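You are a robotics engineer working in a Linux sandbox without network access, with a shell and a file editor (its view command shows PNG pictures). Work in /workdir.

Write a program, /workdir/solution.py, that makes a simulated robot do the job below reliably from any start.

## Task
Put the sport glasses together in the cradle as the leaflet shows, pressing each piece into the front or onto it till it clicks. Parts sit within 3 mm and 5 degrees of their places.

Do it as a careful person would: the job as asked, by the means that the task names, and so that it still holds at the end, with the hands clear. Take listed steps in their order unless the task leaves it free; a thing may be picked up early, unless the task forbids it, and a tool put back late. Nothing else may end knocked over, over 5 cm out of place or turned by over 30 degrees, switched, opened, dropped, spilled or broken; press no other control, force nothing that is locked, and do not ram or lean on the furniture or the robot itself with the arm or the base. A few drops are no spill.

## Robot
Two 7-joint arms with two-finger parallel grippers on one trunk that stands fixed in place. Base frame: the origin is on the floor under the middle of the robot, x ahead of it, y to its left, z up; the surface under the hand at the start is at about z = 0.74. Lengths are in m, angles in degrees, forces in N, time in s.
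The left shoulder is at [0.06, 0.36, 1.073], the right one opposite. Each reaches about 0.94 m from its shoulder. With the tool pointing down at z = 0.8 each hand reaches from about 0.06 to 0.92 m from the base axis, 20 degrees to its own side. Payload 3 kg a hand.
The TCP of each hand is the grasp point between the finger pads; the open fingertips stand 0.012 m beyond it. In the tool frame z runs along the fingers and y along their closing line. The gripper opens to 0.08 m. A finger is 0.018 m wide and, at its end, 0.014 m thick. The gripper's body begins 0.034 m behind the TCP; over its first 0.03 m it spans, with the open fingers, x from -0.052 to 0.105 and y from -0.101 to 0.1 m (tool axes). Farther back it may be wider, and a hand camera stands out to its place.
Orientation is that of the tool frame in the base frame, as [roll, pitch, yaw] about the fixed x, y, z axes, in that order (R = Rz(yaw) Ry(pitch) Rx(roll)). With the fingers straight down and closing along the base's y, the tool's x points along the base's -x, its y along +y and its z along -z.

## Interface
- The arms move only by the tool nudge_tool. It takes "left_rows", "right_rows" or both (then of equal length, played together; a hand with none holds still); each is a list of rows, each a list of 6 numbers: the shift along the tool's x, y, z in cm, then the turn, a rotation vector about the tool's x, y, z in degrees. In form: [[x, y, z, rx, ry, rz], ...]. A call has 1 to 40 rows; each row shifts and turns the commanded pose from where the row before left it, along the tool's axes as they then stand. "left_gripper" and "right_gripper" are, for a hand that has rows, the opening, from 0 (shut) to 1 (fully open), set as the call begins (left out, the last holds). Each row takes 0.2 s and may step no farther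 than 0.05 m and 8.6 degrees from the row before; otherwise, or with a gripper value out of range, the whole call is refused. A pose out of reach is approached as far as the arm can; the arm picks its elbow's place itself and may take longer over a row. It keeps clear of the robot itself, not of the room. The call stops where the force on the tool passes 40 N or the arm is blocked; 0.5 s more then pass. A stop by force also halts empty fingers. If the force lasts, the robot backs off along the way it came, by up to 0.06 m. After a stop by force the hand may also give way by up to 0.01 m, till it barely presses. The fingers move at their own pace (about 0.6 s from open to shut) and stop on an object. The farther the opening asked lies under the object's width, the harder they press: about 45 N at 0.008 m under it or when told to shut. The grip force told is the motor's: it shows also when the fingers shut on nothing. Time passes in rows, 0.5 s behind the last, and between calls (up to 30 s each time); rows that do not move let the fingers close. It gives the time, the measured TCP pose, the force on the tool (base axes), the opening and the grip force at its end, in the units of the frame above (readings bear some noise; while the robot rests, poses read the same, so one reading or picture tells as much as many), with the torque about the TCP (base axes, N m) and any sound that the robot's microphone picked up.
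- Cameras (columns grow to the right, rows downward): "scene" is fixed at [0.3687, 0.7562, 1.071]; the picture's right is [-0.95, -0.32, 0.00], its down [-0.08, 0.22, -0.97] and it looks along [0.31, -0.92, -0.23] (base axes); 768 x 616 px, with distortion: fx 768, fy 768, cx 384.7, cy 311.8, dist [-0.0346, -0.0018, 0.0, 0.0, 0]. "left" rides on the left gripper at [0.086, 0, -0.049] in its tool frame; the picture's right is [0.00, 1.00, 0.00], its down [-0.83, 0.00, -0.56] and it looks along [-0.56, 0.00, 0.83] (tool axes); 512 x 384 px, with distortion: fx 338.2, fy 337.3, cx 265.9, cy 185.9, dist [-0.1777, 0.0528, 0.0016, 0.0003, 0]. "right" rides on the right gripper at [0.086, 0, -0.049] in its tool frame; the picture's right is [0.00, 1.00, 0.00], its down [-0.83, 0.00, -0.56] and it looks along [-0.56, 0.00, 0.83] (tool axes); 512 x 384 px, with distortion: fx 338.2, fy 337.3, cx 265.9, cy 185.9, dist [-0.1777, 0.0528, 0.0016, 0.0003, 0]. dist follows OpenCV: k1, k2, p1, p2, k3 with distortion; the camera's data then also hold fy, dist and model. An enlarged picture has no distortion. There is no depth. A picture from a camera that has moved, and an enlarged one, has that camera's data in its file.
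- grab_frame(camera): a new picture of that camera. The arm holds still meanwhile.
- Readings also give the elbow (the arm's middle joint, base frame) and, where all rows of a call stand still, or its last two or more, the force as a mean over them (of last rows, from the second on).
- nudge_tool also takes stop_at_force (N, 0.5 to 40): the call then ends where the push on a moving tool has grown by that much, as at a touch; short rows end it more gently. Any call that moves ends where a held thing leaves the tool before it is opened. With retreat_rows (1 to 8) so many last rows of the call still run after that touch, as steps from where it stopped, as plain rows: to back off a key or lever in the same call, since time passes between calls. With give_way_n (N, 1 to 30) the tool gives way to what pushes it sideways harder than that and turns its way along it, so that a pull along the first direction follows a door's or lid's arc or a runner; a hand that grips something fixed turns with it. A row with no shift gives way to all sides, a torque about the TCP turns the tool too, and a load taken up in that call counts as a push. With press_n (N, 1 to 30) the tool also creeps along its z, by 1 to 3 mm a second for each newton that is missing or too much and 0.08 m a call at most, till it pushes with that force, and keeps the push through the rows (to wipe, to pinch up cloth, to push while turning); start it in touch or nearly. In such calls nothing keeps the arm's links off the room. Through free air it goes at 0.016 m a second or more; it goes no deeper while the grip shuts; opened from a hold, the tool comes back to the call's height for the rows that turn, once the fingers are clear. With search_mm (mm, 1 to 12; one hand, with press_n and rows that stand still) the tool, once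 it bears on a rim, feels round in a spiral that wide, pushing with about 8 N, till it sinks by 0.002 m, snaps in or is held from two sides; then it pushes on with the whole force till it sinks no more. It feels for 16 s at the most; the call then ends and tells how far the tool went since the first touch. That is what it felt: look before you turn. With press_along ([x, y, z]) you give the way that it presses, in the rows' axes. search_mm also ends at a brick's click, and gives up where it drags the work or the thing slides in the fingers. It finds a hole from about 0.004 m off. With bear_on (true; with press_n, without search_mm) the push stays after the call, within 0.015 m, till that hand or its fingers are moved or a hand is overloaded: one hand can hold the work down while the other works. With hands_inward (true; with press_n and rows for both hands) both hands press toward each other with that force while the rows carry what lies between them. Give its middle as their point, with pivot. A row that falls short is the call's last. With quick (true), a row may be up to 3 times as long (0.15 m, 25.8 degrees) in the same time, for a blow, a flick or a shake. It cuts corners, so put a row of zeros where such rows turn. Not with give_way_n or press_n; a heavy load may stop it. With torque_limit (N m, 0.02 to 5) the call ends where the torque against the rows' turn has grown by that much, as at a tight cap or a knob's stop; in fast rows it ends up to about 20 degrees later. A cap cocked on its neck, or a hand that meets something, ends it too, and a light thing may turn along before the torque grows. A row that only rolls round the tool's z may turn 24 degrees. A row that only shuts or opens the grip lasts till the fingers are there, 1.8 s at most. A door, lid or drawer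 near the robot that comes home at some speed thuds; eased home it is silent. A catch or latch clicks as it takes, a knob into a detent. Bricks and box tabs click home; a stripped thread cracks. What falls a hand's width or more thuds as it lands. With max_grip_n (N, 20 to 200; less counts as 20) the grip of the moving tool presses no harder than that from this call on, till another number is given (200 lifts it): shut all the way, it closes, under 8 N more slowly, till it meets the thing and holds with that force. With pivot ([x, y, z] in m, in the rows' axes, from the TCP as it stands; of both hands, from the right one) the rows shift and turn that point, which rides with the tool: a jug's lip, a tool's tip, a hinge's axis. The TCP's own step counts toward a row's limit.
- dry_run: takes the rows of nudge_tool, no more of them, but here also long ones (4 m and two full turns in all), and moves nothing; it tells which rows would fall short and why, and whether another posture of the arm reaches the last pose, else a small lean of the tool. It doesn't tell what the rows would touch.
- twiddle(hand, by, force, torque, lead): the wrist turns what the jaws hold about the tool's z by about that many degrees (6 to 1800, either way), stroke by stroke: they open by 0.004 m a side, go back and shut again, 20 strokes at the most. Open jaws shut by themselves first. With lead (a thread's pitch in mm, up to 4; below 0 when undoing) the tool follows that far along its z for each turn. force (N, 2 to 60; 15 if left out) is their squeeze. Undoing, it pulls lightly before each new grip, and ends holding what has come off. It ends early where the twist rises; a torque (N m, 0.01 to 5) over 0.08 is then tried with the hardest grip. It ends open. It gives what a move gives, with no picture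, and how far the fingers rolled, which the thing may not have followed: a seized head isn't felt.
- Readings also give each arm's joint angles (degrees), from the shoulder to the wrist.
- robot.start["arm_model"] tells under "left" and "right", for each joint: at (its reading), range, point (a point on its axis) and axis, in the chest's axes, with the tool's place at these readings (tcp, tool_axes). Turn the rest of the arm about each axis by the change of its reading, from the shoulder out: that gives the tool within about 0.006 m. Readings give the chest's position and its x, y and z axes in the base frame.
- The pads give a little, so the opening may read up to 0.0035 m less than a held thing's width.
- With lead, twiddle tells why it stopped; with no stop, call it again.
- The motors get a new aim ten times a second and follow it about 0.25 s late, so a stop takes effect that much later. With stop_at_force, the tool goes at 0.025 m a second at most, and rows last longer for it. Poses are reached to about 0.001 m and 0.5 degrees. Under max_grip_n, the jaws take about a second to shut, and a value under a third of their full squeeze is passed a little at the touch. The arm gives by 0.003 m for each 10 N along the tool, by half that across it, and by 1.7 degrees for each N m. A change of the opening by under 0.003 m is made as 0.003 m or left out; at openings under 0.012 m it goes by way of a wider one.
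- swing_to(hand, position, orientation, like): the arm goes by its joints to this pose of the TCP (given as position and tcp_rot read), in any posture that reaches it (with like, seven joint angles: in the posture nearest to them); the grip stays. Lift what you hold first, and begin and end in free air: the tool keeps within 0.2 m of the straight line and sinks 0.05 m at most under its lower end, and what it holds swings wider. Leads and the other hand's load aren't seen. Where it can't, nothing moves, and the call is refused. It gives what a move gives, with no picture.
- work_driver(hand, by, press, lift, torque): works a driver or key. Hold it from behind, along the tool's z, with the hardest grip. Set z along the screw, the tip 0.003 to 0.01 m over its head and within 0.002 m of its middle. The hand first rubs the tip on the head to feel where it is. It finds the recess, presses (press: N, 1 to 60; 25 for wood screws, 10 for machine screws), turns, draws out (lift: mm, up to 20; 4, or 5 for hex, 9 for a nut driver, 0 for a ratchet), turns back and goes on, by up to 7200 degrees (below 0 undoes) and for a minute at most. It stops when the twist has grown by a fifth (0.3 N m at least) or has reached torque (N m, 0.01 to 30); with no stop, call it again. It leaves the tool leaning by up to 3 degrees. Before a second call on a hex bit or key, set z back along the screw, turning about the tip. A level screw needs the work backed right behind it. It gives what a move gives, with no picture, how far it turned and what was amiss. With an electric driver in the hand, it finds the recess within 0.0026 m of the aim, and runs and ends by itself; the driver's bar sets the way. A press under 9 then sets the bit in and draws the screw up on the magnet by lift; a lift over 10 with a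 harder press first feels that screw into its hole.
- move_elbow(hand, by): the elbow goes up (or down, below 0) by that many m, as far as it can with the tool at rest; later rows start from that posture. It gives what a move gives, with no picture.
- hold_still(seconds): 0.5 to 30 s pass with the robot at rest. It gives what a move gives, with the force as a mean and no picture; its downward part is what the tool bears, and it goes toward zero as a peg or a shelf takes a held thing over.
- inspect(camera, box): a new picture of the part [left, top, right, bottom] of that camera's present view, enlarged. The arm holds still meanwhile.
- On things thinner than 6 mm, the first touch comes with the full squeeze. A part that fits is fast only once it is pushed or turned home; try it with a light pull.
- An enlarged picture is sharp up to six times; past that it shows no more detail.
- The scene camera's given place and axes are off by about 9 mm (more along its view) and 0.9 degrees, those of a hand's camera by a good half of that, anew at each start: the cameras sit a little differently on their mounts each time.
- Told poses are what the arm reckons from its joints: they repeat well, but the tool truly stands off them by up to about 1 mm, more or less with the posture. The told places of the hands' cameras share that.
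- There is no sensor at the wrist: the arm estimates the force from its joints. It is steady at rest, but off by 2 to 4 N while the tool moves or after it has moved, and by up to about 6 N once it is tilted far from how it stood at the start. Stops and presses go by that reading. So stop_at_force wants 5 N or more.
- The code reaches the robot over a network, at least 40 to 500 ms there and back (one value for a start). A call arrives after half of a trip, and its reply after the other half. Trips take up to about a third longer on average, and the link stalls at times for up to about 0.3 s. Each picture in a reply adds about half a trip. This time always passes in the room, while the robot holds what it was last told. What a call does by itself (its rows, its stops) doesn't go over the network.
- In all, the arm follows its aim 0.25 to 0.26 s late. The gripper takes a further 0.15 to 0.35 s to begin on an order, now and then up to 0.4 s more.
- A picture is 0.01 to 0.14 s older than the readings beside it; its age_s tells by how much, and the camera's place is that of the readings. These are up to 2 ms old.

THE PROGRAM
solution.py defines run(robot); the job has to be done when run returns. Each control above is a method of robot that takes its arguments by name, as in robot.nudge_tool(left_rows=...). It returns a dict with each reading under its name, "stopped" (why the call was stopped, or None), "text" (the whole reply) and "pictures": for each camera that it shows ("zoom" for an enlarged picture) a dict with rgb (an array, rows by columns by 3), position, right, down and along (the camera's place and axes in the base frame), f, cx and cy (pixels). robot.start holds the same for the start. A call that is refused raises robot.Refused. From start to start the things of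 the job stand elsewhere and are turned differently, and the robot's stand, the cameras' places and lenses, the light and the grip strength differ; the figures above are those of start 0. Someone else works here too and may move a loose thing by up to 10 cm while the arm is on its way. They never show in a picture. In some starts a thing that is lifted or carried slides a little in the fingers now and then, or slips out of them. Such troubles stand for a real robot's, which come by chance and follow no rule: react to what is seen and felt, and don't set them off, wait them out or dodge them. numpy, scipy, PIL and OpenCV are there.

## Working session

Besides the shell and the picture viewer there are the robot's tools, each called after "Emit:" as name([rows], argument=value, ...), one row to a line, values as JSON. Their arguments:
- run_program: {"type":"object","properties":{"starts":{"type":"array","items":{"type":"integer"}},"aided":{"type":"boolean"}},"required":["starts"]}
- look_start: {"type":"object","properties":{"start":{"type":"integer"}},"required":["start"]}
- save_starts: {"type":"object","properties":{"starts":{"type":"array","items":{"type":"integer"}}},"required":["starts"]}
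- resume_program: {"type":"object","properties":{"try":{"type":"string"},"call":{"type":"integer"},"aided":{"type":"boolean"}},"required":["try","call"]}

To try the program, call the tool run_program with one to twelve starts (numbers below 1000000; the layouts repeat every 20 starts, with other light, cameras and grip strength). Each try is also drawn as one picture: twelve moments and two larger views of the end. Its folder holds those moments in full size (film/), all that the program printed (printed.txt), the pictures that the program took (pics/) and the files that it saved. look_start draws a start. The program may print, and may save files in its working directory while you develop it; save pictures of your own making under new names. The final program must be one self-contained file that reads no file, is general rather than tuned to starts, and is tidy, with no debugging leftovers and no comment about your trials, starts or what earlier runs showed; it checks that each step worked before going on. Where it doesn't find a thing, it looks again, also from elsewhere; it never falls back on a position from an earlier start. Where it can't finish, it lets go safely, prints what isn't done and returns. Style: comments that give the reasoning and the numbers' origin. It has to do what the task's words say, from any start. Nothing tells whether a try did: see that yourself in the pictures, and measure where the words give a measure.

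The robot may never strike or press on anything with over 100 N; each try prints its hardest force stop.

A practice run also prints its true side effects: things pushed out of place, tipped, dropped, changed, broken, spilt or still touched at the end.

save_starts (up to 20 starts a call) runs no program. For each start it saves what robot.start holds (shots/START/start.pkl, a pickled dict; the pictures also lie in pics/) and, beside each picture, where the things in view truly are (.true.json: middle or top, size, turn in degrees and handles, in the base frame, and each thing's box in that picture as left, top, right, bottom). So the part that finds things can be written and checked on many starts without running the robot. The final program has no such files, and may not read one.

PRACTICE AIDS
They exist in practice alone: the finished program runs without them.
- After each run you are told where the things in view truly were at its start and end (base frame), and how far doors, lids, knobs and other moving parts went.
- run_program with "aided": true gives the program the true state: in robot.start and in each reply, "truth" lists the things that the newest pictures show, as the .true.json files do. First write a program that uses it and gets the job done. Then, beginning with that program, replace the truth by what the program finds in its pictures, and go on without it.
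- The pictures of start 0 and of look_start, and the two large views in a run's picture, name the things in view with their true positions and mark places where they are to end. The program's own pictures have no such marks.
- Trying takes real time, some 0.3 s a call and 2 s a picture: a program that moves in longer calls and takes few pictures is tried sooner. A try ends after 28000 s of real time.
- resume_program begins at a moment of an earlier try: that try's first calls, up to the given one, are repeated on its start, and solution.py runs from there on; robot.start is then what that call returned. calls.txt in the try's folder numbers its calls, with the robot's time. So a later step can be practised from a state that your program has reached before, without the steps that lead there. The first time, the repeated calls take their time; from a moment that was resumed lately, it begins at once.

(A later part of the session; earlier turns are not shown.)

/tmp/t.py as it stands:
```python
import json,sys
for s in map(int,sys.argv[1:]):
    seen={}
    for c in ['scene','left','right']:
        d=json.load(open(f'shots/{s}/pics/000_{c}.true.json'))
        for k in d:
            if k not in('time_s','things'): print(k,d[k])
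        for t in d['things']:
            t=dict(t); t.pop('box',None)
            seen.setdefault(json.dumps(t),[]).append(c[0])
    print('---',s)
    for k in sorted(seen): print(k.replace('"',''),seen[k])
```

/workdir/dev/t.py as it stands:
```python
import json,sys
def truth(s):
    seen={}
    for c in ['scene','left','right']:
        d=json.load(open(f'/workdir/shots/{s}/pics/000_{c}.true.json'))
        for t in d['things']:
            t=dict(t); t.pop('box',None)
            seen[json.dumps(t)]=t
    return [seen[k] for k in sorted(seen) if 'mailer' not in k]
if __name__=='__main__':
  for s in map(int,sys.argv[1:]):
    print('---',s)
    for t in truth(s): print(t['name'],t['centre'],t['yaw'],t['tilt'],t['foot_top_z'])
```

```bash
cd /workdir/dev; cat plan.py job.py
```

```text
# ---------------------------------------------------------------- choosing a grip

Plan = namedtuple("Plan", "arm grip width opening goal")
Grip = namedtuple("Grip", "pose width opening offsets costs")
OFFSETS = np.array([(x, 0, z) for x in np.arange(-16, 16.1, 0.5) for z in np.arange(-17, 0, 0.5)])


def resting(piece, spot, axes):
    """The pose of a piece with its middle over a spot and its lowest point on the board."""
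    T = pose_of((0, 0, 0), axes)
    return shift(*spot - apply(T, piece.middle)[:2], -apply(T, piece.corners)[:, 2].min()) @ T


class Planner:
    """Finds the next grip on a piece. If no single grip takes it to its seat, it is stood on its foot
    on the board; failing that, it is laid there so that the next grip can do one or the other."""

    def __init__(self, bench, piece):
        self.bench, self.piece, self.room = bench, piece, bench.room(piece)
        self.out_of_reach, self.prospects = [], {}
        self.hinge = np.eye(3)[np.argmax(piece.size[:2])]
        # The hand can't lean by a full right angle. But a pad falls over only from 32 degrees on,
        # so it may be let go 13 degrees short.
        self.tips = [(0, turn()), (0.5, turn(*13 * self.hinge)), (0.5, turn(*-13 * self.hinge))]
        # Two spots on the empty front of the board, near its middle and far from loose pieces.
        others = [other.pose()[:2, 3] for other in bench.known(piece)]
        spots = [np.array([u, v]) for u in range(-200, 201, 40) for v in (-155, -120)]
        spots.sort(key=lambda spot: 0.15 * abs(spot[0]) + 0.2 * spot[1]
                   - min(110, *(np.linalg.norm(spot - other) for other in others)))
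        spots = spots[0], next(spot for spot in spots if np.linalg.norm(spot - spots[0]) > 70)
        self.places = [(0.3 * k, spot, turn(z=yaw)) for k, spot in enumerate(spots) for yaw in range(0, 360, 45)]

    def grips(self, lies, pose, fetching):
        """The free grips that are square to a pose, which the piece takes on as the jaws shut. Each has a
        tool pose in the piece's frame, and the offsets from it at which the pads still bite, with a
        cost that grows as they cover less of the faces."""
        piece, square = self.piece, pose is lies
        before, after = (np.array([*self.room, *T @ piece.bulk]) for T in (lies, pose))
        for axis, faces, dislike in (hold for hold in piece.holds if fetching or hold[2] < 2):
            width = 2 * abs(faces[axis, axis])
            points = np.insert(list(itertools.product(np.linspace(-1, 1, 9), repeat=2)), axis, 0, 1) @ faces[:3, :3]
            for closing, angle in itertools.product((np.eye(3)[axis], -np.eye(3)[axis]), range(0, 360, 5)):
                ahead = np.roll(closing, 1)
                G = shift(*faces[:3, 3]) @ turn(*closing * angle)
                G[:3, :3] = G[:3, :3] @ np.column_stack([np.cross(closing, ahead), closing, ahead])
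                T = pose @ G
                if slant(T) > SLANT:
                    continue
                x, _, z = np.moveaxis(points @ G[:3, :3] - OFFSETS[:, None], -1, 0)
                bite = np.minimum(FINGER - np.abs(x), FINGER - np.abs(z - TIP + FINGER)).clip(0)
                good = ((bite.max(1) > min(1.9, 0.6 * piece.size.min())) & (square | (abs(OFFSETS[:, 0]) < 3))
                        & self.free(T, [*fingers(width + 3), *HAND], after, OFFSETS))
                offsets, costs = OFFSETS[good], dislike - 2 * np.log(np.sqrt(bite[good]).mean(1))
                for air in (6, 2.5) if square else (6, 14, 22):
                    if not len(offsets):
                        break
                    opening = min(width + 2 * air, 80)
                    free = self.free(T, fingers(opening), before, offsets)
                    if free.any():
                        yield Grip(G, width, opening, offsets[free], costs[free] + (air < 6))
                    offsets, costs = offsets[~free], costs[~free]

    @staticmethod
    def free(T, boxes, room, offsets):
        return clearance(T @ np.array(boxes), room, offsets @ T[:3, :3].T, 1) > 0.25

    def reaches(self, arm, start, end):
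        """Ask the robot, and remember which end it refused."""
        if any(arm is who and gap(T, pose)[0] < 30 and gap(T, pose)[1] < 4
               for who, T in self.out_of_reach for pose in (start, end)):
            return False
        taking, idle = (raised(start, HOVER), start, raised(start, 100)), arm is not self.bench.arm
        if arm.reaches(*taking, raised(end, HOVER), end, alone=idle):
            return True
        self.out_of_reach.append((arm, end if arm.reaches(*taking, alone=idle) else start))
        return False

    def transfer(self, lies, goals, pose=None, fetching=False):
        """The best way to take the piece in one grip to one of some goals, each with a cost."""
        pose = lies if pose is None else pose
        options = []
        for grip in self.grips(lies, pose, fetching):
            start = pose @ grip.pose
            again = 2 * sum(gap(start, T)[0] < 25 and gap(start, T)[1] < 20 for T in self.piece.failed)
            for arm in self.bench.arms:
                effort = arm.strain(start) + again + 0.3 * (arm is not self.bench.arm)
                for cost, goal in goals if effort < np.inf else ():
                    end = goal @ grip.pose
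                    if slant(end) <= SLANT and abs(end[2, 1]) < 0.2:
                        options.append((cost + effort + arm.strain(end), arm, grip, goal))
        # An option is queued by the least it can cost; the true cost is worked out when it heads the queue.
        queue = [(cost + grip.costs.min(), k, None) for k, (cost, _, grip, _) in enumerate(options) if cost < np.inf]
        heapq.heapify(queue)
        while queue:
            _, k, offset = heapq.heappop(queue)
            cost, arm, grip, goal = options[k]
            if offset is None:
                end = raised(goal @ grip.pose, 0.3)
                hand = [*inv(end) @ np.array(arm.boxes(end, grip.width + 6)), *fingers(grip.width)]
                costs = np.where(self.free(end, hand, self.room, grip.offsets), grip.costs, np.inf)
                offset = grip.offsets[np.argmin(costs)]
                start = pose @ grip.pose @ shift(*offset)
                if costs.min() < np.inf and clearance([b for h in range(0, 121, 20) for b in arm.boxes(
                        raised(start, h), grip.opening)], self.room)[0] > 0:
                    heapq.heappush(queue, (cost + costs.min() + (fetching and self.outlook(goal)), k, offset))
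                continue
            start, end = (T @ grip.pose @ shift(*offset) for T in (pose, goal))
            if self.reaches(arm, start, end):
                return Plan(arm, inv(lies) @ start, grip.width if pose is lies else None, grip.opening,
                            goal @ inv(pose) @ lies)
        return None

    def to_seat(self, lies):
        seat = raised(self.piece.home(), self.piece.let_go - 0.3)
        return self.transfer(lies, [(0, seat @ turn(z=yaw)) for yaw in ((0, 180) if self.piece.hole else (0,))])

    def to_foot(self, lies):
        if self.piece.hole and self.piece.size[2] < 15 and on_board(self.piece, lies) and abs(lies[2, 2]) < 0.5:
            return self.transfer(lies, [(cost + extra, resting(self.piece, spot, yaw @ tip))
                                        for cost, spot, yaw in self.places for extra, tip in self.tips])
        return None

    def outlook(self, goal):
        """The cost of laying the piece where the next grip gets it no further."""
        lies = resting(self.piece, apply(goal, self.piece.middle)[:2], levelled(goal))
        key = tuple(np.round(lies[:3, 2:].ravel(), 1))
        if key not in self.prospects:
            self.prospects[key] = 0 if self.to_foot(lies) or self.to_seat(lies) else 8
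        return self.prospects[key]

    def to_board(self, lies):
        piece, level = self.piece, levelled(lies)
        goals = [(cost + 3, resting(piece, spot, yaw @ level)) for cost, spot, yaw in self.places]
        if piece.size[2] > piece.size.min() and level[2, 2] < 0.5:
            goals += [(cost + extra, resting(piece, spot, yaw @ turn(*way * self.hinge) @ tip))
                      for (cost, spot, yaw), way in itertools.product(self.places, (90, -90))
                      for extra, tip in self.tips[:3 if level[2, 2] < -0.5 else 1]]
        # If no grip is square to the piece, another will do: the jaws turn it as they shut.
        squared = (pose_of(apply(lies, piece.middle), turn(z=yaw) @ level) @ shift(*-piece.middle)
                   for yaw in sorted(range(-56, 57, 8), key=abs))
        plans = (self.transfer(lies, goals, pose, True) for pose in (lies, *squared))
        plan = next(filter(None, plans), None)
        if plan is None:
            raise Trouble("no grip on the %s is free" % piece.name)
        return plan


def on_board(piece, T):
    return gap(levelled(T), T)[1] < 6 and abs(apply(T, piece.corners)[:, 2].min()) < 2.5


def plan_step(bench, piece, to_seat=True):
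    """The next grip on a piece, and whether it takes it to its seat."""
    lowest = apply(piece.lies, piece.corners)[:, 2].min()
    if on_board(piece, piece.lies) and (piece.hole or lowest < 0):
        piece.lies = resting(piece, apply(piece.lies, piece.middle)[:2], levelled(piece.lies))
    elif lowest < TABLE:
        piece.lies = raised(piece.lies, TABLE - lowest)
    planner = Planner(bench, piece)
    plan = planner.to_seat(piece.lies) if to_seat else None
    return (plan, True) if plan else (planner.to_foot(piece.lies) or planner.to_board(piece.lies), False)


# ---------------------------------------------------------------- the job

class Job(Bench):

    def pick(self, piece, plan):
        """Look at the piece from right over the grip, take it and lift it."""
        arm, planned = plan.arm, piece.lies @ plan.grip
        piece.failed.append(planned)
        self.go(arm, raised(planned, HOVER), plan.opening)
        if not self.check(piece):
            raise Trouble("the %s is not where it was" % piece.name)
        T = piece.lies @ plan.grip
        if gap(planned, T)[0] > 2.5 or gap(planned, T)[1] > 4:
            piece.failed.pop()
            return False
        # Come down along the pads. Fingertips that are to skim the ground feel for it.
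        up = unit((0, 0, 1) - T[:3, 1] * T[2, 1])
        skims = clearance(T @ np.array(fingers(plan.opening)), GROUND)[0]
        beyond = 5.0 * (skims < 1.5)
        aim = arm.creep(T, [shift(*up * height) @ T for height in (24, 12, 4)])
        short = arm.touch(shift(*up * -beyond) @ aim) - beyond
        piece.sure = False
        if short > 3:
            raise Trouble("the fingers met something over the %s" % piece.name)
        if beyond:
            T = raised(T, short + skims)
            arm.move(raised(arm.aim, 0.4))
        arm.jaws(0, max_grip_n=piece.squeeze)
        x, _, z = (inv(arm.pose()) @ T)[:3, 3]
        # The pads give by up to 3.5 mm, as stated.
        if arm.width() < 0.8 or plan.width and not -3.6 < arm.width() - plan.width < 1.5:
            arm.jaws(plan.opening)
            raise Trouble("the jaws missed the %s" % piece.name)
        self.held, self.hold = piece, shift(x, 0, z) @ inv(plan.grip)
        self.overview = []
        arm.move(raised(arm.aim, 20), step=7)
        arm.move(raised(arm.aim, HOVER - 20), step=15)
        if arm.width() < 0.8:
            raise Trouble("the %s slipped out" % piece.name)
        piece.failed.pop()
        return True

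    def check_hold(self):
        """See how the piece sits in the jaws. One picture can't tell a shift along the line of sight,
        so a shift is taken to be along the piece's own axis unless nothing else fits."""
        arm, piece = self.arm, self.held
        T = arm.pose() @ self.hold
        view = arm.picture(apply(T, piece.corners), 12)
        for other in self.known():
            for solid in other.solids if other.colour is piece.colour and other is not self.cradle else ():
                view.hide(apply(other.pose(), solid))
        closing = view.tool[:3, 1]
        across = unit(np.cross(closing, T[:3, 2]))
        pads = pose_of(apply(view.tool, (0, 0, 6)), np.column_stack([across, closing, np.cross(across, closing)]))
        for spread, reach in (((0, 0.5, 2, 1, piece.wobble, 2), 3), ((0, 0.5, 4, 1, 6, 2), 3),
                              ((0, 0.5, 6, 1, 10, 2), 9), ((4, 0.5, 4, 1, 10, 2), 9)):
            seen, share, _ = fit([view], piece.outlines, T, spread, reach, pads)
            if share > 0.55:
                self.hold = inv(view.tool) @ seen
                return

    def release(self, piece):
        arm = self.arm
        piece.lies, self.held = arm.pose() @ self.hold, None
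        arm.jaws(arm.width() + 6.5)
        arm.move(raised(arm.aim, 25), step=9)
        arm.move(raised(arm.aim, HOVER - 25))

    def put_down(self, piece, goal):
        T = goal @ inv(self.hold)
        self.go(self.arm, raised(T, HOVER))
        self.arm.touch(raised(self.arm.creep(T, [raised(T, 24), raised(T, 10)]), -10))
        self.release(piece)
        piece.lies = goal

    def feel_in(self, piece, T):
        """Lower the held piece, and where it stands on the rim, feel round. Tells whether it went in."""
        arm = self.arm
        stops = [raised(T, piece.travel + height) for height in (16, 9, 5.5, 3)]
        height = arm.touch(raised(arm.creep(T, stops, apply(self.hold, piece.foot)), -5), 6) - 5
        if piece.let_go > 0 or height < piece.travel - 3:
            return height < piece.travel + 2.5
        arm.play([arm.aim] * 2, press_n=10, search_mm=4, press_along=[float(v) for v in -T[2, :3]])
        return arm.pose()[2, 3] - T[2, 3] < piece.travel - 3

    def sight_post(self, piece, seat, hover):
        """Measure the seat on the end of a fitted temple, from two places beside each other."""
        stub, views = piece.post.solids[-1], []
        for aside in (-35, 35):
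            self.arm.move(raised(hover, 15) @ shift(y=aside))
            views.append(self.without_others(self.arm.picture(apply(piece.post.pose(), stub), 10), piece.post))
        outline = Outline(piece.post.solids[-2:], RED.feature, RED.least, only=lambda p: p[:, 2] > 105)
        T, share, _ = fit(views, [outline], piece.post.pose(), (4, 4, 2, 0, 0, 0), 6, slack=0)
        if share < 0.5:
            raise Trouble("the temple's end was not seen")
        return T @ inv(piece.post.pose()) @ seat

    def press_home(self, piece):
        """Press on a piece that stands in its seat with the shut fingers."""
        arm, top = self.arm, apply(piece.home(), piece.top)
        room = self.room(piece)
        poses = [pose_of(top, attitude(yaw, tilt)) @ shift(-FINGER if tilt else 0, 0, -TIP)
                 for yaw in range(0, 360, 30) for tilt in (0, -15)]
        poses = [T for T in poses if clearance(arm.boxes(raised(T, 1.5), 0), room)[0] > 0]
        for T in sorted(poses, key=lambda T: arm.strain(T) + 30 * T[2, 2]):
            if self.route(arm, raised(T, HOVER), 0):
                self.go(arm, raised(T, HOVER), 0)
                clicks = arm.clicks
                for force in (27, 34):
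                    aim = arm.creep(T, [raised(T, piece.travel + 6)])
                    arm.touch(raised(aim, -25), force)
                    if arm.clicks > clicks:
                        break
                arm.move(raised(T, HOVER), step=15)
                return

    def insert(self, piece, plan):
        arm, front = self.arm, self.pieces[0]
        base = piece.mate
        twin = turn(z=180 * (gap(piece.home(), plan.goal)[1] > 90))
        hover = raised(piece.home() @ twin @ inv(self.hold), HOVER)
        self.go(arm, hover)
        if arm.width() < 0.8:
            raise Trouble("the %s slipped out" % piece.name)
        self.check_hold()
        if not piece.post and not self.check(base):
            raise Trouble("the %s is not where it was" % base.name)
        seat = self.sight_post(piece, piece.home(), hover) if piece.post else piece.home()
        clicks, unloaded = arm.clicks, arm.force()[2]
        if not self.feel_in(piece, seat @ twin @ inv(self.hold)):
            raise Trouble("the %s did not go in" % piece.name)
        if piece is not front and piece.let_go < 0:
            arm.touch(raised(arm.aim, -piece.travel - 18), np.clip(27 - arm.force()[2] + unloaded, 12, 27))
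        self.release(piece)
        if piece is front:
            piece.lies = piece.home()
            if not self.check(piece, self.look(piece, piece.lies[:3, 3])) or gap(piece.lies, piece.home())[0] > 3:
                raise Trouble("the front does not lie in the cradle")
            return
        if arm.clicks == clicks:
            self.press_home(piece)
        if arm.clicks == clicks:
            raise Trouble("the %s did not click" % piece.name)
        piece.fast = piece.sure = True

    def handle(self, piece, to_seat=True):
        """Take a piece to its seat, grip by grip, or just to the front of the board."""
        misses = 0
        for _ in range(16):
            try:
                if not self.held:
                    misses = 0
                    for thing in (self.cradle, self.pieces[0], piece):
                        if not thing.sure:
                            self.find(thing)
                    plan, seats = plan_step(self, piece, to_seat)
                    if not self.pick(piece, plan):
                        continue
                if misses >= 2:
                    self.put_down(piece, piece.lies)
                elif seats:
                    return self.insert(piece, plan)
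                else:
                    self.put_down(piece, plan.goal)
                    if not to_seat:
                        return self.find(piece)
            except Trouble as trouble:
                misses += 1
                self.recover(trouble)
        raise Lost("the %s could not be fitted" % piece.name)

    def assemble(self):
        self.set_up()
        # All loose pieces are found first, for each is in the way of the others.
        for piece in self.pieces:
            if not piece.sure:
                self.find(piece)
        ear_grips = [piece for piece in self.pieces if piece.post]
        for piece in self.pieces:
            # Fitted temples keep the hand, which is 210 mm wide, from what lies near them.
            for ear_grip in ear_grips if piece is ear_grips[0].post else ():
                if any(np.linalg.norm((ear_grip.lies - other.home())[:2, 3]) < 140 for other in ear_grips):
                    self.handle(ear_grip, to_seat=False)
            self.handle(piece)

    def leave(self):
        """Put down what is still in the hand, and take the hand away."""
        try:
            if self.held:
                self.put_down(self.held, self.held.lies)
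            self.go(self.arm, self.parking(self.arm))
        except Trouble as trouble:
            print("The hand is not parked:", trouble)


def run(robot):
    job = Job(robot)
    try:
        job.assemble()
    except (Trouble, Lost, robot.Refused) as reason:
        print("Giving up: %s. Not fitted: %s." % (reason, ", ".join(p.name for p in job.pieces[1:] if not p.fast)))
    job.leave()
```

```bash
cd /workdir/dev; cat dbg.py smoke.py simplan.py t_off.py build.sh; tail -20 /tmp/smoke/log.txt | cut -c1-200
```

```text
# ======================= development only
import pickle, sys, time, base64, zlib
_LOG=open('log.txt','w'); _N=[0]; _CALL=[0]; _T0=time.time(); _TRUTH=[None]
np.set_printoptions(precision=2,suppress=True,linewidth=200)
def log(*a):
    print(*a,file=_LOG,flush=True)
def six(T): return np.r_[T[:3,3],rotvec(T)].round(2)
def tool6(T): return np.r_[T[:3,3],angles_of(T)].round(2)
class Spy:
    def __init__(s,r): s._r=r; s.start=r.start; s.Refused=r.Refused; _TRUTH[0]=r.start.get('truth')
    def __getattr__(s,n):
        f=getattr(s._r,n)
        def g(**k):
            _CALL[0]+=1
            r=f(**k)
            if n=='dry_run' and any('fall short' in a for a in r): log('   dry #%d'%_CALL[0],str({a:b for a,b in r.items() if a not in('text','truth','pictures')})[:400])
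            if 'search_mm' in k: log('   SEARCH',r['text'][-700:].replace('\n',' | ') if not r.get('truth') else str({a:b for a,b in r.items() if not a.startswith(('left_','right_','chest','text','truth','pict'))}))
            if r.get('truth'): _TRUTH[0]=r['truth']
            return r
        return g
_pic=Arm.picture
def _picture(self,*a,**k):
    v=_pic(self,*a,**k); n='p%04d'%_CALL[0]; v.name=n
    cv2.imwrite(n+'.png',v.rgb[:,:,::-1].astype(np.uint8))
    pickle.dump(dict(tool=v.tool,mount=self.mount,kit=self.kit,f=v.focus,c=v.centre,dist=v.dist,hidden=np.packbits(v.hidden),side=self.side,white=self.white,width=self.width(),truth=_TRUTH[0]),open(n+'.pkl','wb'))
    log('   pic',n,self.side,sys._getframe(1).f_code.co_name)
    return v
Arm.picture=_picture
_play=Arm.play
def _play2(self,poses,opening=None,**k):
    r=_play(self,poses,opening,**k)
    extra={a:str(b)[:110] for a,b in r.items() if not a.startswith(('left','right','chest','stopped in')) and a not in('text','pictures','truth','time_s') and b is not None}
    log('   #%d t=%.0f'%(_CALL[0],r['time_s']),self.side[0],sys._getframe(1).f_code.co_name,len(poses),'to',tool6(poses[-1]),'err',(self.pose()[:3,3]-poses[-1][:3,3]).round(1),'F',self.force().round(1),'w %.1f'%self.width(),r[self.side+'_finger_force'],k or '',str(extra)[:260] if extra else '')
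    print(_CALL[0],self.sign,*r[self.side+'_joint angles'],*np.round(self.wrist(self.pose())[1:]),round(self.twist(self.pose())),*tool6(self.pose()).round(),file=_JL,flush=True)
    return r
_JL=open('joints.txt','w')
Arm.play=_play2
_reaches=Arm.reaches
def _reaches2(self,*g,**k):
    r=_reaches(self,*g,**k)
    if not r: log('   NOREACH',self.side[0],[list(tool6(T).round().astype(int)[:5].tolist()) for T in g[1::3]],'twist',[round(self.twist(T)) for T in g[1::3]])
    return r
Arm.reaches=_reaches2
_fit=fit
def fit(views,outlines,T,*a,**k):
    r=_fit(views,outlines,T,*a,**k)
    f=sys._getframe(1)
    while f.f_code.co_name[0]=='<': f=f.f_back
    if f.f_code.co_name not in('measure','hole_down'): log('   fit',f.f_code.co_name,[getattr(v,'name','') for v in views],six(T),'by',np.r_[r[0][:3,3]-T[:3,3],rotvec(r[0]@inv(T))].round(2),'share %.2f'%r[1])
    _FITS.append(([getattr(v,'name','') for v in views],f.f_code.co_name,getattr(f.f_locals.get('piece'),'no',None),r[0],r[1]))
    return r
_FITS=[]; _JOB=[None]
def tru(piece):
    J=_JOB[0]; c=apply(J.arm.pose()@J.hold if J.held is piece else piece.pose(),piece.middle) if piece.lies is not None else np.zeros(3)
    C=[(apply(inv(J.arm.kit),np.array(t['centre'])*1000),t) for t in _TRUTH[0] or [] if piece.name in t['name']]
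    if not C: return ''
    p,t=min(C,key=lambda x:np.linalg.norm(x[0]-c))
    return 'TRUE-est %s tilt %s yaw %.0f'%((p-c).round(1),t['tilt'],t['yaw']-heading(J.arm.kit[:3,0]))
def _wrap(cls,name):
    f=getattr(cls,name)
    def g(self,*a,**k):
        piece=a[0] if a and isinstance(a[0],Piece) else self.held
        log('>',name,piece.name if piece else '','#%d'%_CALL[0])
        try: r=f(self,*a,**k)
        except Exception as e: log('<!',name,repr(e)[:200]); raise
        log('<',name,six(r) if isinstance(r,np.ndarray) else r,six(piece.lies) if piece and piece.lies is not None else '',tru(piece) if piece and name in('measure','check','check_hold') else '')
        pickle.dump(_FITS,open('fits.pkl','wb'))
        return r
    setattr(cls,name,g)
for _n in 'measure check check_hold pick put_down feel_in press_home insert recover survey handle sight_post'.split(): _wrap(Job,_n)
_plan=plan_step
def plan_step(J,p,*a):
    st=dict(arms=[{k:v for k,v in a.__dict__.items() if k not in('robot','readings')} for a in J.arms],arm=J.arms.index(J.arm),leaflet=J.leaflet,
        pieces=[{k:getattr(q,k) for k in('lies','sure','fast','failed')} for q in (J.cradle,*J.pieces)],no=p.no)
    pickle.dump(st,open('state%04d.pkl'%_CALL[0],'wb')); c=_CALL[0]; t=time.time()
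    pl,fin=_plan(J,p,*a)
    log('PLAN #%d'%c,p.name,pl.arm.side[0],tool6(p.lies@pl.grip).round(),'->',tool6(pl.goal@pl.grip).round(),'G',pl.grip[:3,3].round(1),'w %s %.1f'%(pl.width,pl.opening),fin,'dry %d %.1fs'%(_CALL[0]-c,time.time()-t))
    return pl,fin
_init=Job.__init__
def _init2(self,robot):
    _init(self,robot); _JOB[0]=self
    for i,p in enumerate(self.pieces): p.no=i
    self.cradle.no=-1
Job.__init__=_init2
_run=run
def run(robot):
    robot=Spy(robot)
    if robot.start['time_s']>1:
        path=open('/workdir/dev/resume.txt').read().strip(); st=pickle.load(open(path,'rb')); _CALL[0]=int(path[-8:-4])
        robot.start=dict(robot.start,pictures={a['side']:a['lens'] for a in st['arms']})
        J=Job(robot)
        for a,d in zip(J.arms,st['arms']): a.__dict__.update(d)
        for a,d in zip((J.cradle,*J.pieces),st['pieces']): a.__dict__.update(d)
        J.arm=J.arms[st['arm']]; J.leaflet=st['leaflet']
        if 'resumed' in globals(): return resumed(J,st['no'])
        for p in J.pieces[st['no']:]: J.handle(p)
        return J.go(J.arm,J.parking(J.arm))
    try: _run(robot)
    finally: print('calls',_CALL[0],'real %.0f'%(time.time()-_T0),''.join(p.name[0] if p.fast else '-' for p in _JOB[0].pieces[1:]))
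# runs solution.py's control flow against a kinematic mock with stubbed perception
import sys,os,pickle,numpy as np
sys.path.insert(0,'/workdir/dev'); import simplan
os.makedirs('/tmp/smoke',exist_ok=True); os.chdir('/tmp/smoke')
G={}; exec(compile(open('/workdir/solution.py').read(),'solution.py','exec'),G); globals().update({k:v for k,v in G.items() if k[0]!='_'})
S=int(sys.argv[1]); REF=simplan.make(S); K=simplan.kitpose(S); rng=np.random.default_rng(S)
class Mock:
    Refused=KeyError
    def __init__(s):
        s.start=pickle.load(open(f'/workdir/shots/{S}/start.pkl','rb')); s.r={k:v for k,v in s.start.items() if k not in('pictures','arm_model')}
    def dry_run(s,**k): return {}
    def grab_frame(s,camera): return dict(s.r,pictures={camera:s.start['pictures'][camera]})
    def inspect(s,camera,box): return dict(s.r,pictures={'zoom':s.start['pictures'][camera]})
    def nudge_tool(s,**k):
        import json; json.dumps(k)
        for a in('left','right'):
            if a+'_rows' in k:
                T=pose_of(np.array(s.r[a+'_position'])*1000,Rotation.from_euler('xyz',s.r[a+'_tcp_rot'],degrees=True).as_matrix())
                for r in k[a+'_rows'][:-6 if 'stop_at_force' in k and len(k[a+'_rows'])>9 else None]:
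                    assert np.linalg.norm(r[:3])<5 and np.linalg.norm(r[3:])<8.6,r
                    T=T@small(np.r_[np.array(r[:3])*10,r[3:]])
                s.r[a+'_position']=T[:3,3]/1000; s.r[a+'_tcp_rot']=Rotation.from_matrix(T[:3,:3]).as_euler('xyz',degrees=True)
                if a+'_gripper' in k:
                    f=sys._getframe()
                    while f and f.f_code.co_name!='pick': f=f.f_back
                    s.r[a+'_width']=k[a+'_gripper']*.08 or ((f.f_locals['plan'].width or 10)/1000 if f else 0)
        return dict(s.r,stopped=None,heard='snap' if k.get('stop_at_force',0)>11 and rng.random()<.9 else None)
G['_fit' if '_fit' in G else 'fit']=lambda v,o,T,*a,**k:(T,1.0 if rng.random()<.97 else 0,k.get('mount'))
G['locate_kit']=lambda arm:inv(arm.kit)@K; G['calibrate']=lambda arm:None
def find(J,p):
    if p.lies is None: p.lies=REF.pieces[J.pieces.index(p)].lies
    J.sightings(p); J.look(p,p.lies[:3,3]); p.sure=True
    if abs(p.lies[1,3]+140)<25 and abs(p.lies[0,3])<220: p.lies=resting(p,apply(p.lies,p.middle)[:2],levelled(p.lies))
Job.find=find
G['run'](Mock())
from off import *
import time
from t import truth
def kitpose(s):
    T={}
    for t in truth(s%20): T.setdefault(t['name'],[]).append(t)
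    f=np.array(T['frame front'][0]['centre'][:2])*1000; d=np.array(T['left sport temple'][0]['centre'][:2])*1000-f
    return shift(*f,749)@turn(z=heading(d)+np.degrees(np.arctan2(6.5,395)))@shift(172.5,-99.5)
LEAF={13:shift(0,209,TABLE)@turn(z=6.3)}
class Fake:
    Refused=KeyError
    def __init__(s,n): s.start=pickle.load(open(f'/workdir/shots/{n}/start.pkl','rb'))
    def dry_run(s,**k): return {}
def make(s,flip=0):
    J=Job(Fake(s)); K=kitpose(s); J.leaflet=LEAF.get(s%20,shift(0,200,TABLE))
    for a in J.arms: a.kit=K; a.aim=J.parking(a)
    for t in truth(s):
        for p in J.pieces:
            if p.name==t['name'] and p.lies is None:
                c=apply(inv(K),np.array(t['centre'])*1000); yaw=t['yaw']-heading(K[:3,0])+180*flip
                F=turn(x=t['tilt']) if t['tilt'] in(0,180) else turn(x=90) if p.name[0]=='b' else turn(y=90)
                p.lies=pose_of(c,turn(z=yaw)@F); p.sure=True; break
    return J
def from_state(run,n):
    s=int(run.split('start')[1])%20; J=Job(Fake(s)); st=pickle.load(open('/workdir/runs/%s/state%04d.pkl'%(run,n),'rb'))
    for a,d in zip(J.arms,st['arms']): a.__dict__.update(d)
    for a,d in zip((J.cradle,*J.pieces),st['pieces']): a.__dict__.update(d)
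    J.arm=J.arms[st['arm']]; J.leaflet=st['leaflet']; return J,J.pieces[st['no']]
if __name__=='__main__':
  V=sys.argv[1][0]=='v'; ONLY=sys.argv[1][1:]
  for s in map(int,sys.argv[2:]):
    J=make(s); o='%d'%s; t0=time.time()
    for p in J.pieces:
        o+=' '+p.name[0]+':'
        if p is J.pieces[9]:
            for e in J.pieces[-2:]:
                if e.lies is not None and min(np.linalg.norm((e.lies-q.home())[:2,3]) for q in J.pieces[-2:])<140:
                    pl,_=plan_step(J,e,False); e.lies=resting(e,pl.goal[:2,3],levelled(pl.goal)); o+='(e)'
        if p.lies is None: o+='?'; p.lies=p.home(); p.fast=True; continue
        for k in range(5 if not ONLY or p.name[0] in ONLY else 0):
            t=time.time()
            try: pl,fin=plan_step(J,p)
            except Trouble as e: o+='!!%s'%p.lies[:3,3].round(); break
            J.arm=pl.arm; o+=pl.arm.side[0].upper()
            if V: print(p.name[:5],pl.arm.side[0],tool6(p.lies@pl.grip).round(),'->',tool6(pl.goal@pl.grip).round(),'G',pl.grip[:3,3].round(1),'w',pl.width,pl.opening,fin,'%.1fs'%(time.time()-t))
            p.lies=resting(p,pl.goal[:2,3],levelled(pl.goal))
            if fin: break
        p.lies=p.home(); p.fast=p is not J.pieces[0]
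    print(o,'%.0fs'%(time.time()-t0),flush=True)

_fi=Job.feel_in; _rng=np.random.default_rng(); _once=set()
def _fi2(self,piece,T):
    if piece.no>2 and piece.no%2 and piece.no not in _once:
        _once.add(piece.no); a=_rng.uniform(0,6.28); o=2*np.array([np.cos(a),np.sin(a),0]); log('OFFSET',o); T=shift(*o)@T
    return _fi(self,piece,T)
Job.feel_in=_fi2
#!/bin/bash
# build.sh extra... : modules + dbg + extras -> solution.py
cd /workdir; (for m in $(cat dev/mods) dbg "$@"; do cat dev/$m.py; done) > solution.py; python3 -m py_compile solution.py
> recover  #397
   #398 t=0 l recover 3 to [-31.13  24.59  88.49 -90.    10.    -0.  ] err [ 0.  -0.   6.1] F [0. 0. 0.] w 14.5 0.1  
< recover None  
> recover  #398
   #399 t=0 l recover 3 to [-31.13  24.59  88.49 -90.    10.    -0.  ] err [ 0.  -0.   6.1] F [0. 0. 0.] w 14.5 0.1  
< recover None  
> recover  #399
   #400 t=0 l recover 3 to [-31.13  24.59  88.49 -90.    10.    -0.  ] err [ 0.  -0.   6.1] F [0. 0. 0.] w 14.5 0.1  
< recover None  
> recover  #400
   #401 t=0 l recover 3 to [-31.13  24.59  88.49 -90.    10.    -0.  ] err [ 0.  -0.   6.1] F [0. 0. 0.] w 14.5 0.1  
< recover None  
> recover  #401
   #402 t=0 l recover 3 to [-31.13  24.59  88.49 -90.    10.    -0.  ] err [ 0.  -0.   6.1] F [0. 0. 0.] w 14.5 0.1  
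< recover None  
> recover  #402
   #403 t=0 l recover 3 to [-31.13  24.59  88.49 -90.    10.    -0.  ] err [ 0.  -0.   6.1] F [0. 0. 0.] w 14.5 0.1  
< recover None  
<! handle Lost('the brow pad could not be fitted')
   #405 t=0 l move 15 to [-400. -250.  450.    0.    0.    0.] err [ 0.  -0.   6.1] F [0. 0. 0.] w 14.5 0.1  
```

```bash
tail -30 /tmp/bash_jobs.1000/e21cff50ac7b/stdout; tail -20 /tmp/bash_jobs.1000/e21cff50ac7b/stderr; cd /workdir/dev; cat off.py | head -40; time OMP_NUM_THREADS=1 timeout 300 python3 simplan.py vb 18
```

```text
Trying again: no grip on the brow pad is free
Trying again: no grip on the brow pad is free
Trying again: no grip on the brow pad is free
Trying again: no grip on the brow pad is free
Trying again: no grip on the brow pad is free
Trying again: no grip on the brow pad is free
Trying again: no grip on the brow pad is free
Trying again: no grip on the brow pad is free
Trying again: no grip on the brow pad is free
Trying again: no grip on the brow pad is free
Trying again: no grip on the brow pad is free
Trying again: no grip on the brow pad is free
Trying again: no grip on the brow pad is free
Trying again: no grip on the brow pad is free
Trying again: no grip on the brow pad is free
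Trying again: no grip on the brow pad is free
Giving up: the brow pad could not be fitted. Not fitted: brow pad, side shield, side shield, temple, temple, ear grip, ear grip.
calls 405 real 617 llnnb-------
561
#38 front l [-102 105 32 0 -0 0] -> [71 8 32 0 -0 0] G [70.6 5 19.5] w 8.90
#71 lens r [-242 -16 28 90 -10 0] -> [-52 0 32 90 -10 0] G [-14.5 0 12.5] w
#109 lens r [-128 -16 28 90 10 0] -> [52 0 32 90 10 0] G [14.5 0 12.5] w 41
#145 nose pad r [-177 -217 4 41 5 0] -> [ 8 -163 13 45 5 0] G [ -9.5 -10.7 
#174 nose pad l [ 5 -150 15 -45 50 0] -> [ -7 -148 15 -135 -27 0] G [-11.5 
#204 nose pad r [ 1 -156 16 45 10 0] -> [-10 -2 32 90 10 0] G [ 1.2 -0 10.4
#234 nose pad r [-222 -187 14 30 10 0] -> [ 1 -156 14 45 10 0] G [-10.3 0 -
#263 nose pad r [ -5 -150 15 45 50 0] -> [ 7 -148 15 135 -27 0] G [-11.5 0 
#291 nose pad l [ -1 -156 16 -45 10 0] -> [ 10 -2 32 -90 10 0] G [ 1.2 0 10
#330 brow pad l [-116 -173 15 58 50 -0] -> [ -7 -148 15 -135 -27 0] G [ 0 1
#358 brow pad l [ 1 -154 16 -45 10 -0] -> [-32 26 32 -90 10 0] G [ 1.8 -0 1

real	10m17.292s
user	8m57.726s
sys	1m19.362s
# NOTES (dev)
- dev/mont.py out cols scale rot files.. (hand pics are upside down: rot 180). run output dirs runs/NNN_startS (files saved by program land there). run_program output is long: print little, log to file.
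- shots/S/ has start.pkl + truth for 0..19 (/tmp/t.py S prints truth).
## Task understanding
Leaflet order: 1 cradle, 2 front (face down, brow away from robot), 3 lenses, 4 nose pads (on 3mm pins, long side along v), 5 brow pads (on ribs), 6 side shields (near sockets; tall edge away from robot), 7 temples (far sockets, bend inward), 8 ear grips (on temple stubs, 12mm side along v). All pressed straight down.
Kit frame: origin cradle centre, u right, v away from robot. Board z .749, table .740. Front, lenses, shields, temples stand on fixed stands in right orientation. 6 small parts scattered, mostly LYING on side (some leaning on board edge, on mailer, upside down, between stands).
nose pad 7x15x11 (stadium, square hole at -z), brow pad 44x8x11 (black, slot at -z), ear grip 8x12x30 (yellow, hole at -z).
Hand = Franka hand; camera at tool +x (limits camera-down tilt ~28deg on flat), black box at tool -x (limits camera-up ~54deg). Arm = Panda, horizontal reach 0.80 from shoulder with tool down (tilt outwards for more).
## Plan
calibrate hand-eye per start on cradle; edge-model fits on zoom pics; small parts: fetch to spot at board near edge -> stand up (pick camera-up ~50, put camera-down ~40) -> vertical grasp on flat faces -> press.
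dev/t.py S prints truth. Scatter repeats every 20 starts. Kit layout (mm, u,v): front centre(-172.5,99.5) z.761-.774; lenses (-227.5,-16.4)[goes to u<0 seat],(-142.7,-16.3) z.763-.765; shields bbox centre (142,13.7),(228,13.7) z.751-.792; temples bbox (147.5,93)[goes to u<0],(222.2,93) z.751-.881; board u+-265, v -195..145; cradle 190x90.
import sys,glob,pickle,os
from scipy.optimize import least_squares
def _load(mods):
    for m in mods:
        f='/workdir/dev/%s.py'%m
        if os.path.exists(f): exec(compile(open(f).read(),f,'exec'),globals())
_load(open('/workdir/dev/mods').read().split())
np.set_printoptions(precision=2,suppress=True,linewidth=200)
def six(T): return np.r_[T[:3,3],rotvec(T)].round(2)
def tool6(T): return np.r_[T[:3,3],angles_of(T)].round(2)
def rundir(r): return glob.glob('/workdir/runs/%03d_*'%r)[0] if isinstance(r,int) else r
_W={}
def load(run,n,wb=True):
    b=rundir(run)+'/p%04d'%n; d=pickle.load(open(b+'.pkl','rb'))
    rgb=cv2.imread(b+'.png')[:,:,::-1]
    v=View(dict(rgb=rgb,f=d['f'][0],fy=d['f'][1],cx=d['c'][0],cy=d['c'][1],dist=d['dist']),d['tool'],d['mount'])
    if 'white' not in d and wb and pics(rundir(run),'calibrate'):
        if run not in _W: _W[run]=whites(rundir(run))
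        w=np.median(_W[run][d['side']],0); v.rgb=(v.rgb/w*w.mean()).astype(np.float32)
    v.hidden=np.unpackbits(d['hidden']).reshape(rgb.shape[:2]); v.d=d; v.name='p%04d'%n
    return v
def draw(v,outlines=(),T=None,sc=1.5,edges=True,col=(0,255,0)):
    im=np.clip(v.rgb,0,255); im[v.hidden>0]=im[v.hidden>0]*0.7+[40,0,40]
    im=cv2.resize(im.astype(np.uint8),None,fx=sc,fy=sc,interpolation=cv2.INTER_CUBIC)
    for o in outlines:
        p,n,f,ok=o.edges(v,T,3); q=v.project(apply(T,p))
        for a,b,k in zip(q,f,ok):
            good=k and np.linalg.norm(a-b)<1.5
            cv2.circle(im,tuple(int(round(x)) for x in (a+.5)*sc-.5),1,col if good else (255,0,255),-1)
    im=np.ascontiguousarray(im[::-1,::-1]); cv2.putText(im,v.name,(4,16),0,0.5,(255,255,0),1)
    return im
def mont(ims,cols=3,out='m'):
    h=max(i.shape[0] for i in ims);w=max(i.shape[1] for i in ims)
    W=np.zeros((h*((len(ims)+cols-1)//cols),w*min(cols,len(ims)),3),np.uint8)
    for k,i in enumerate(ims): W[k//cols*h:k//cols*h+i.shape[0],k%cols*w:k%cols*w+i.shape[1]]=i
    cv2.imwrite('/workdir/v/%s.png'%out,W[:,:,::-1])
def plane(v,T,x0,x1,y0,y1,res,grid=5,gain=1):
    """view redrawn on the xy plane of T with a mm grid"""
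    x=np.arange(x0,x1,1/res);y=np.arange(y1,y0,-1/res)
    P=apply(T,np.stack([*np.meshgrid(x,y),np.zeros((len(y),len(x)))],-1))
brow  l [-116. -173.   15.   58.   50.   -0.] -> [  -7. -148.   15. -135.  -27.    0.] G [ 0.  11.1  7. ] w 44.0 56.0 False 1.2s
brow  l [   1. -154.   16.  -45.   10.   -0.] -> [-32.  26.  32. -90.  10.   0.] G [ 1.8 -0.  10.3] w 8.0 20.0 True 0.7s
18 f: l: l: n: n: b:LL b:!![197.  51.   4.] s: s: t: t: e: e: 42s
real	0m42.921s
user	0m37.197s
sys	0m5.690s
```

Emit:
look_start(start=18)

```text
time_s: 0.0
left_position: [0.6386, 0.1902, 1.007]
left_tcp_rot: [-180.0, 0.0, -180.0]
left_wrist_force: [0.0, 0.0, 0.0]
left_torque: [0.0, 0.0, 0.0]
left_width: 0.08
left_finger_force: 0.1
left_joint angles: [12.6, 13.0, 4.0, 111.3, -1.1, 55.7, 17.1]
left_elbow: [0.2071, 0.3208, 1.3623]
right_position: [0.5397, -0.29, 1.0066]
right_tcp_rot: [180.0, 0.0, 180.0]
right_wrist_force: [0.0, 0.0, 0.0]
right_torque: [0.0, 0.0, 0.0]
right_width: 0.08
right_finger_force: 0.0
right_joint angles: [5.3, -6.1, 2.9, 135.8, 0.4, 50.2, 8.0]
right_elbow: [0.1079, -0.351, 1.3958]
chest position: [0.0001, -0.0001, 1.073]
chest axes: [[1.0, 0.0, 0.0], [0.0, 1.0, 0.0], [0.0, 0.0, 1.0]]
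pictures: runs/017_start18/pics/000_scene.png, runs/017_start18/pics/000_right.png, runs/017_start18/pics/000_left.png
```

```bash
cd /workdir; python3 -c "
import cv2,numpy as np
a=cv2.imread('runs/017_start18/pics/000_right.png');b=cv2.imread('shots/18/pics/000_right.png') if __import__('os').path.exists('shots/18/pics/000_right.png') else a
cv2.imwrite('v/m.png',cv2.resize(b[::-1,::-1],None,fx=2.5,fy=2.5,interpolation=cv2.INTER_CUBIC))"; python3 dev/t.py 18 | cut -c1-160; ls runs/016_start18 | head -80 | tr '\n' ' '
```

```text
--- 18
brow pad [0.423, 0.091, 0.753] 144.0 90 [0.749, 0.757]
brow pad [0.628, -0.232, 0.753] -82.0 90 [0.749, 0.757]
ear grip [0.392, -0.197, 0.753] -87.0 90 [0.749, 0.757]
ear grip [0.734, -0.146, 0.751] -4.0 112 [0.74, 0.761]
frame front [0.703, 0.133, 0.767] -94.0 0 [0.761, 0.774]
left mirror lens [0.585, 0.112, 0.764] -94.0 0 [0.763, 0.765]
left sport temple [0.668, -0.26, 0.816] -94.0 3 [0.751, 0.881]
nose pad [0.396, 0.167, 0.744] -53.0 90 [0.74, 0.747]
nose pad [0.421, 0.203, 0.753] 26.0 90 [0.749, 0.756]
nose rest [0.648, 0.34, 0.776] -94.0 0 [0.751, 0.8]
right mirror lens [0.591, 0.197, 0.764] -94.0 0 [0.763, 0.765]
right sport temple [0.673, -0.185, 0.816] -94.0 3 [0.751, 0.881]
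side shield [0.588, -0.26, 0.772] -94.0 0 [0.751, 0.792]
side shield [0.594, -0.174, 0.772] -94.0 0 [0.751, 0.792]
calls.txt film film.png fits.pkl log.txt p0003.pkl p0003.png p0005.pkl p0005.png p0007.pkl p0007.png p0009.pkl p0009.png p0011.pkl p0011.png p0013.pkl p0013.png p0021.pkl p0021.png p0023.pkl p0023.png p0025.pkl p0025.png p0027.pkl p0027.png p0029.pkl p0029.png p0036.pkl p0036.png p0037.pkl p0037.png p0038.pkl p0038.png p0041.pkl p0041.png p0042.pkl p0042.png p0043.pkl p0043.png p0044.pkl p0044.png p0048.pkl p0048.png p0052.pkl p0052.png p0056.pkl p0056.png p0060.pkl p0060.png p0064.pkl p0064.png p0068.pkl p0068.png p0072.pkl p0072.png p0076.pkl p0076.png p0080.pkl p0080.png p0084.pkl p0084.png p0088.pkl p0088.png p0092.pkl p0092.png p0096.pkl p0096.png p0100.pkl p0100.png p0104.pkl p0104.png pics printed.txt solution.py 
```

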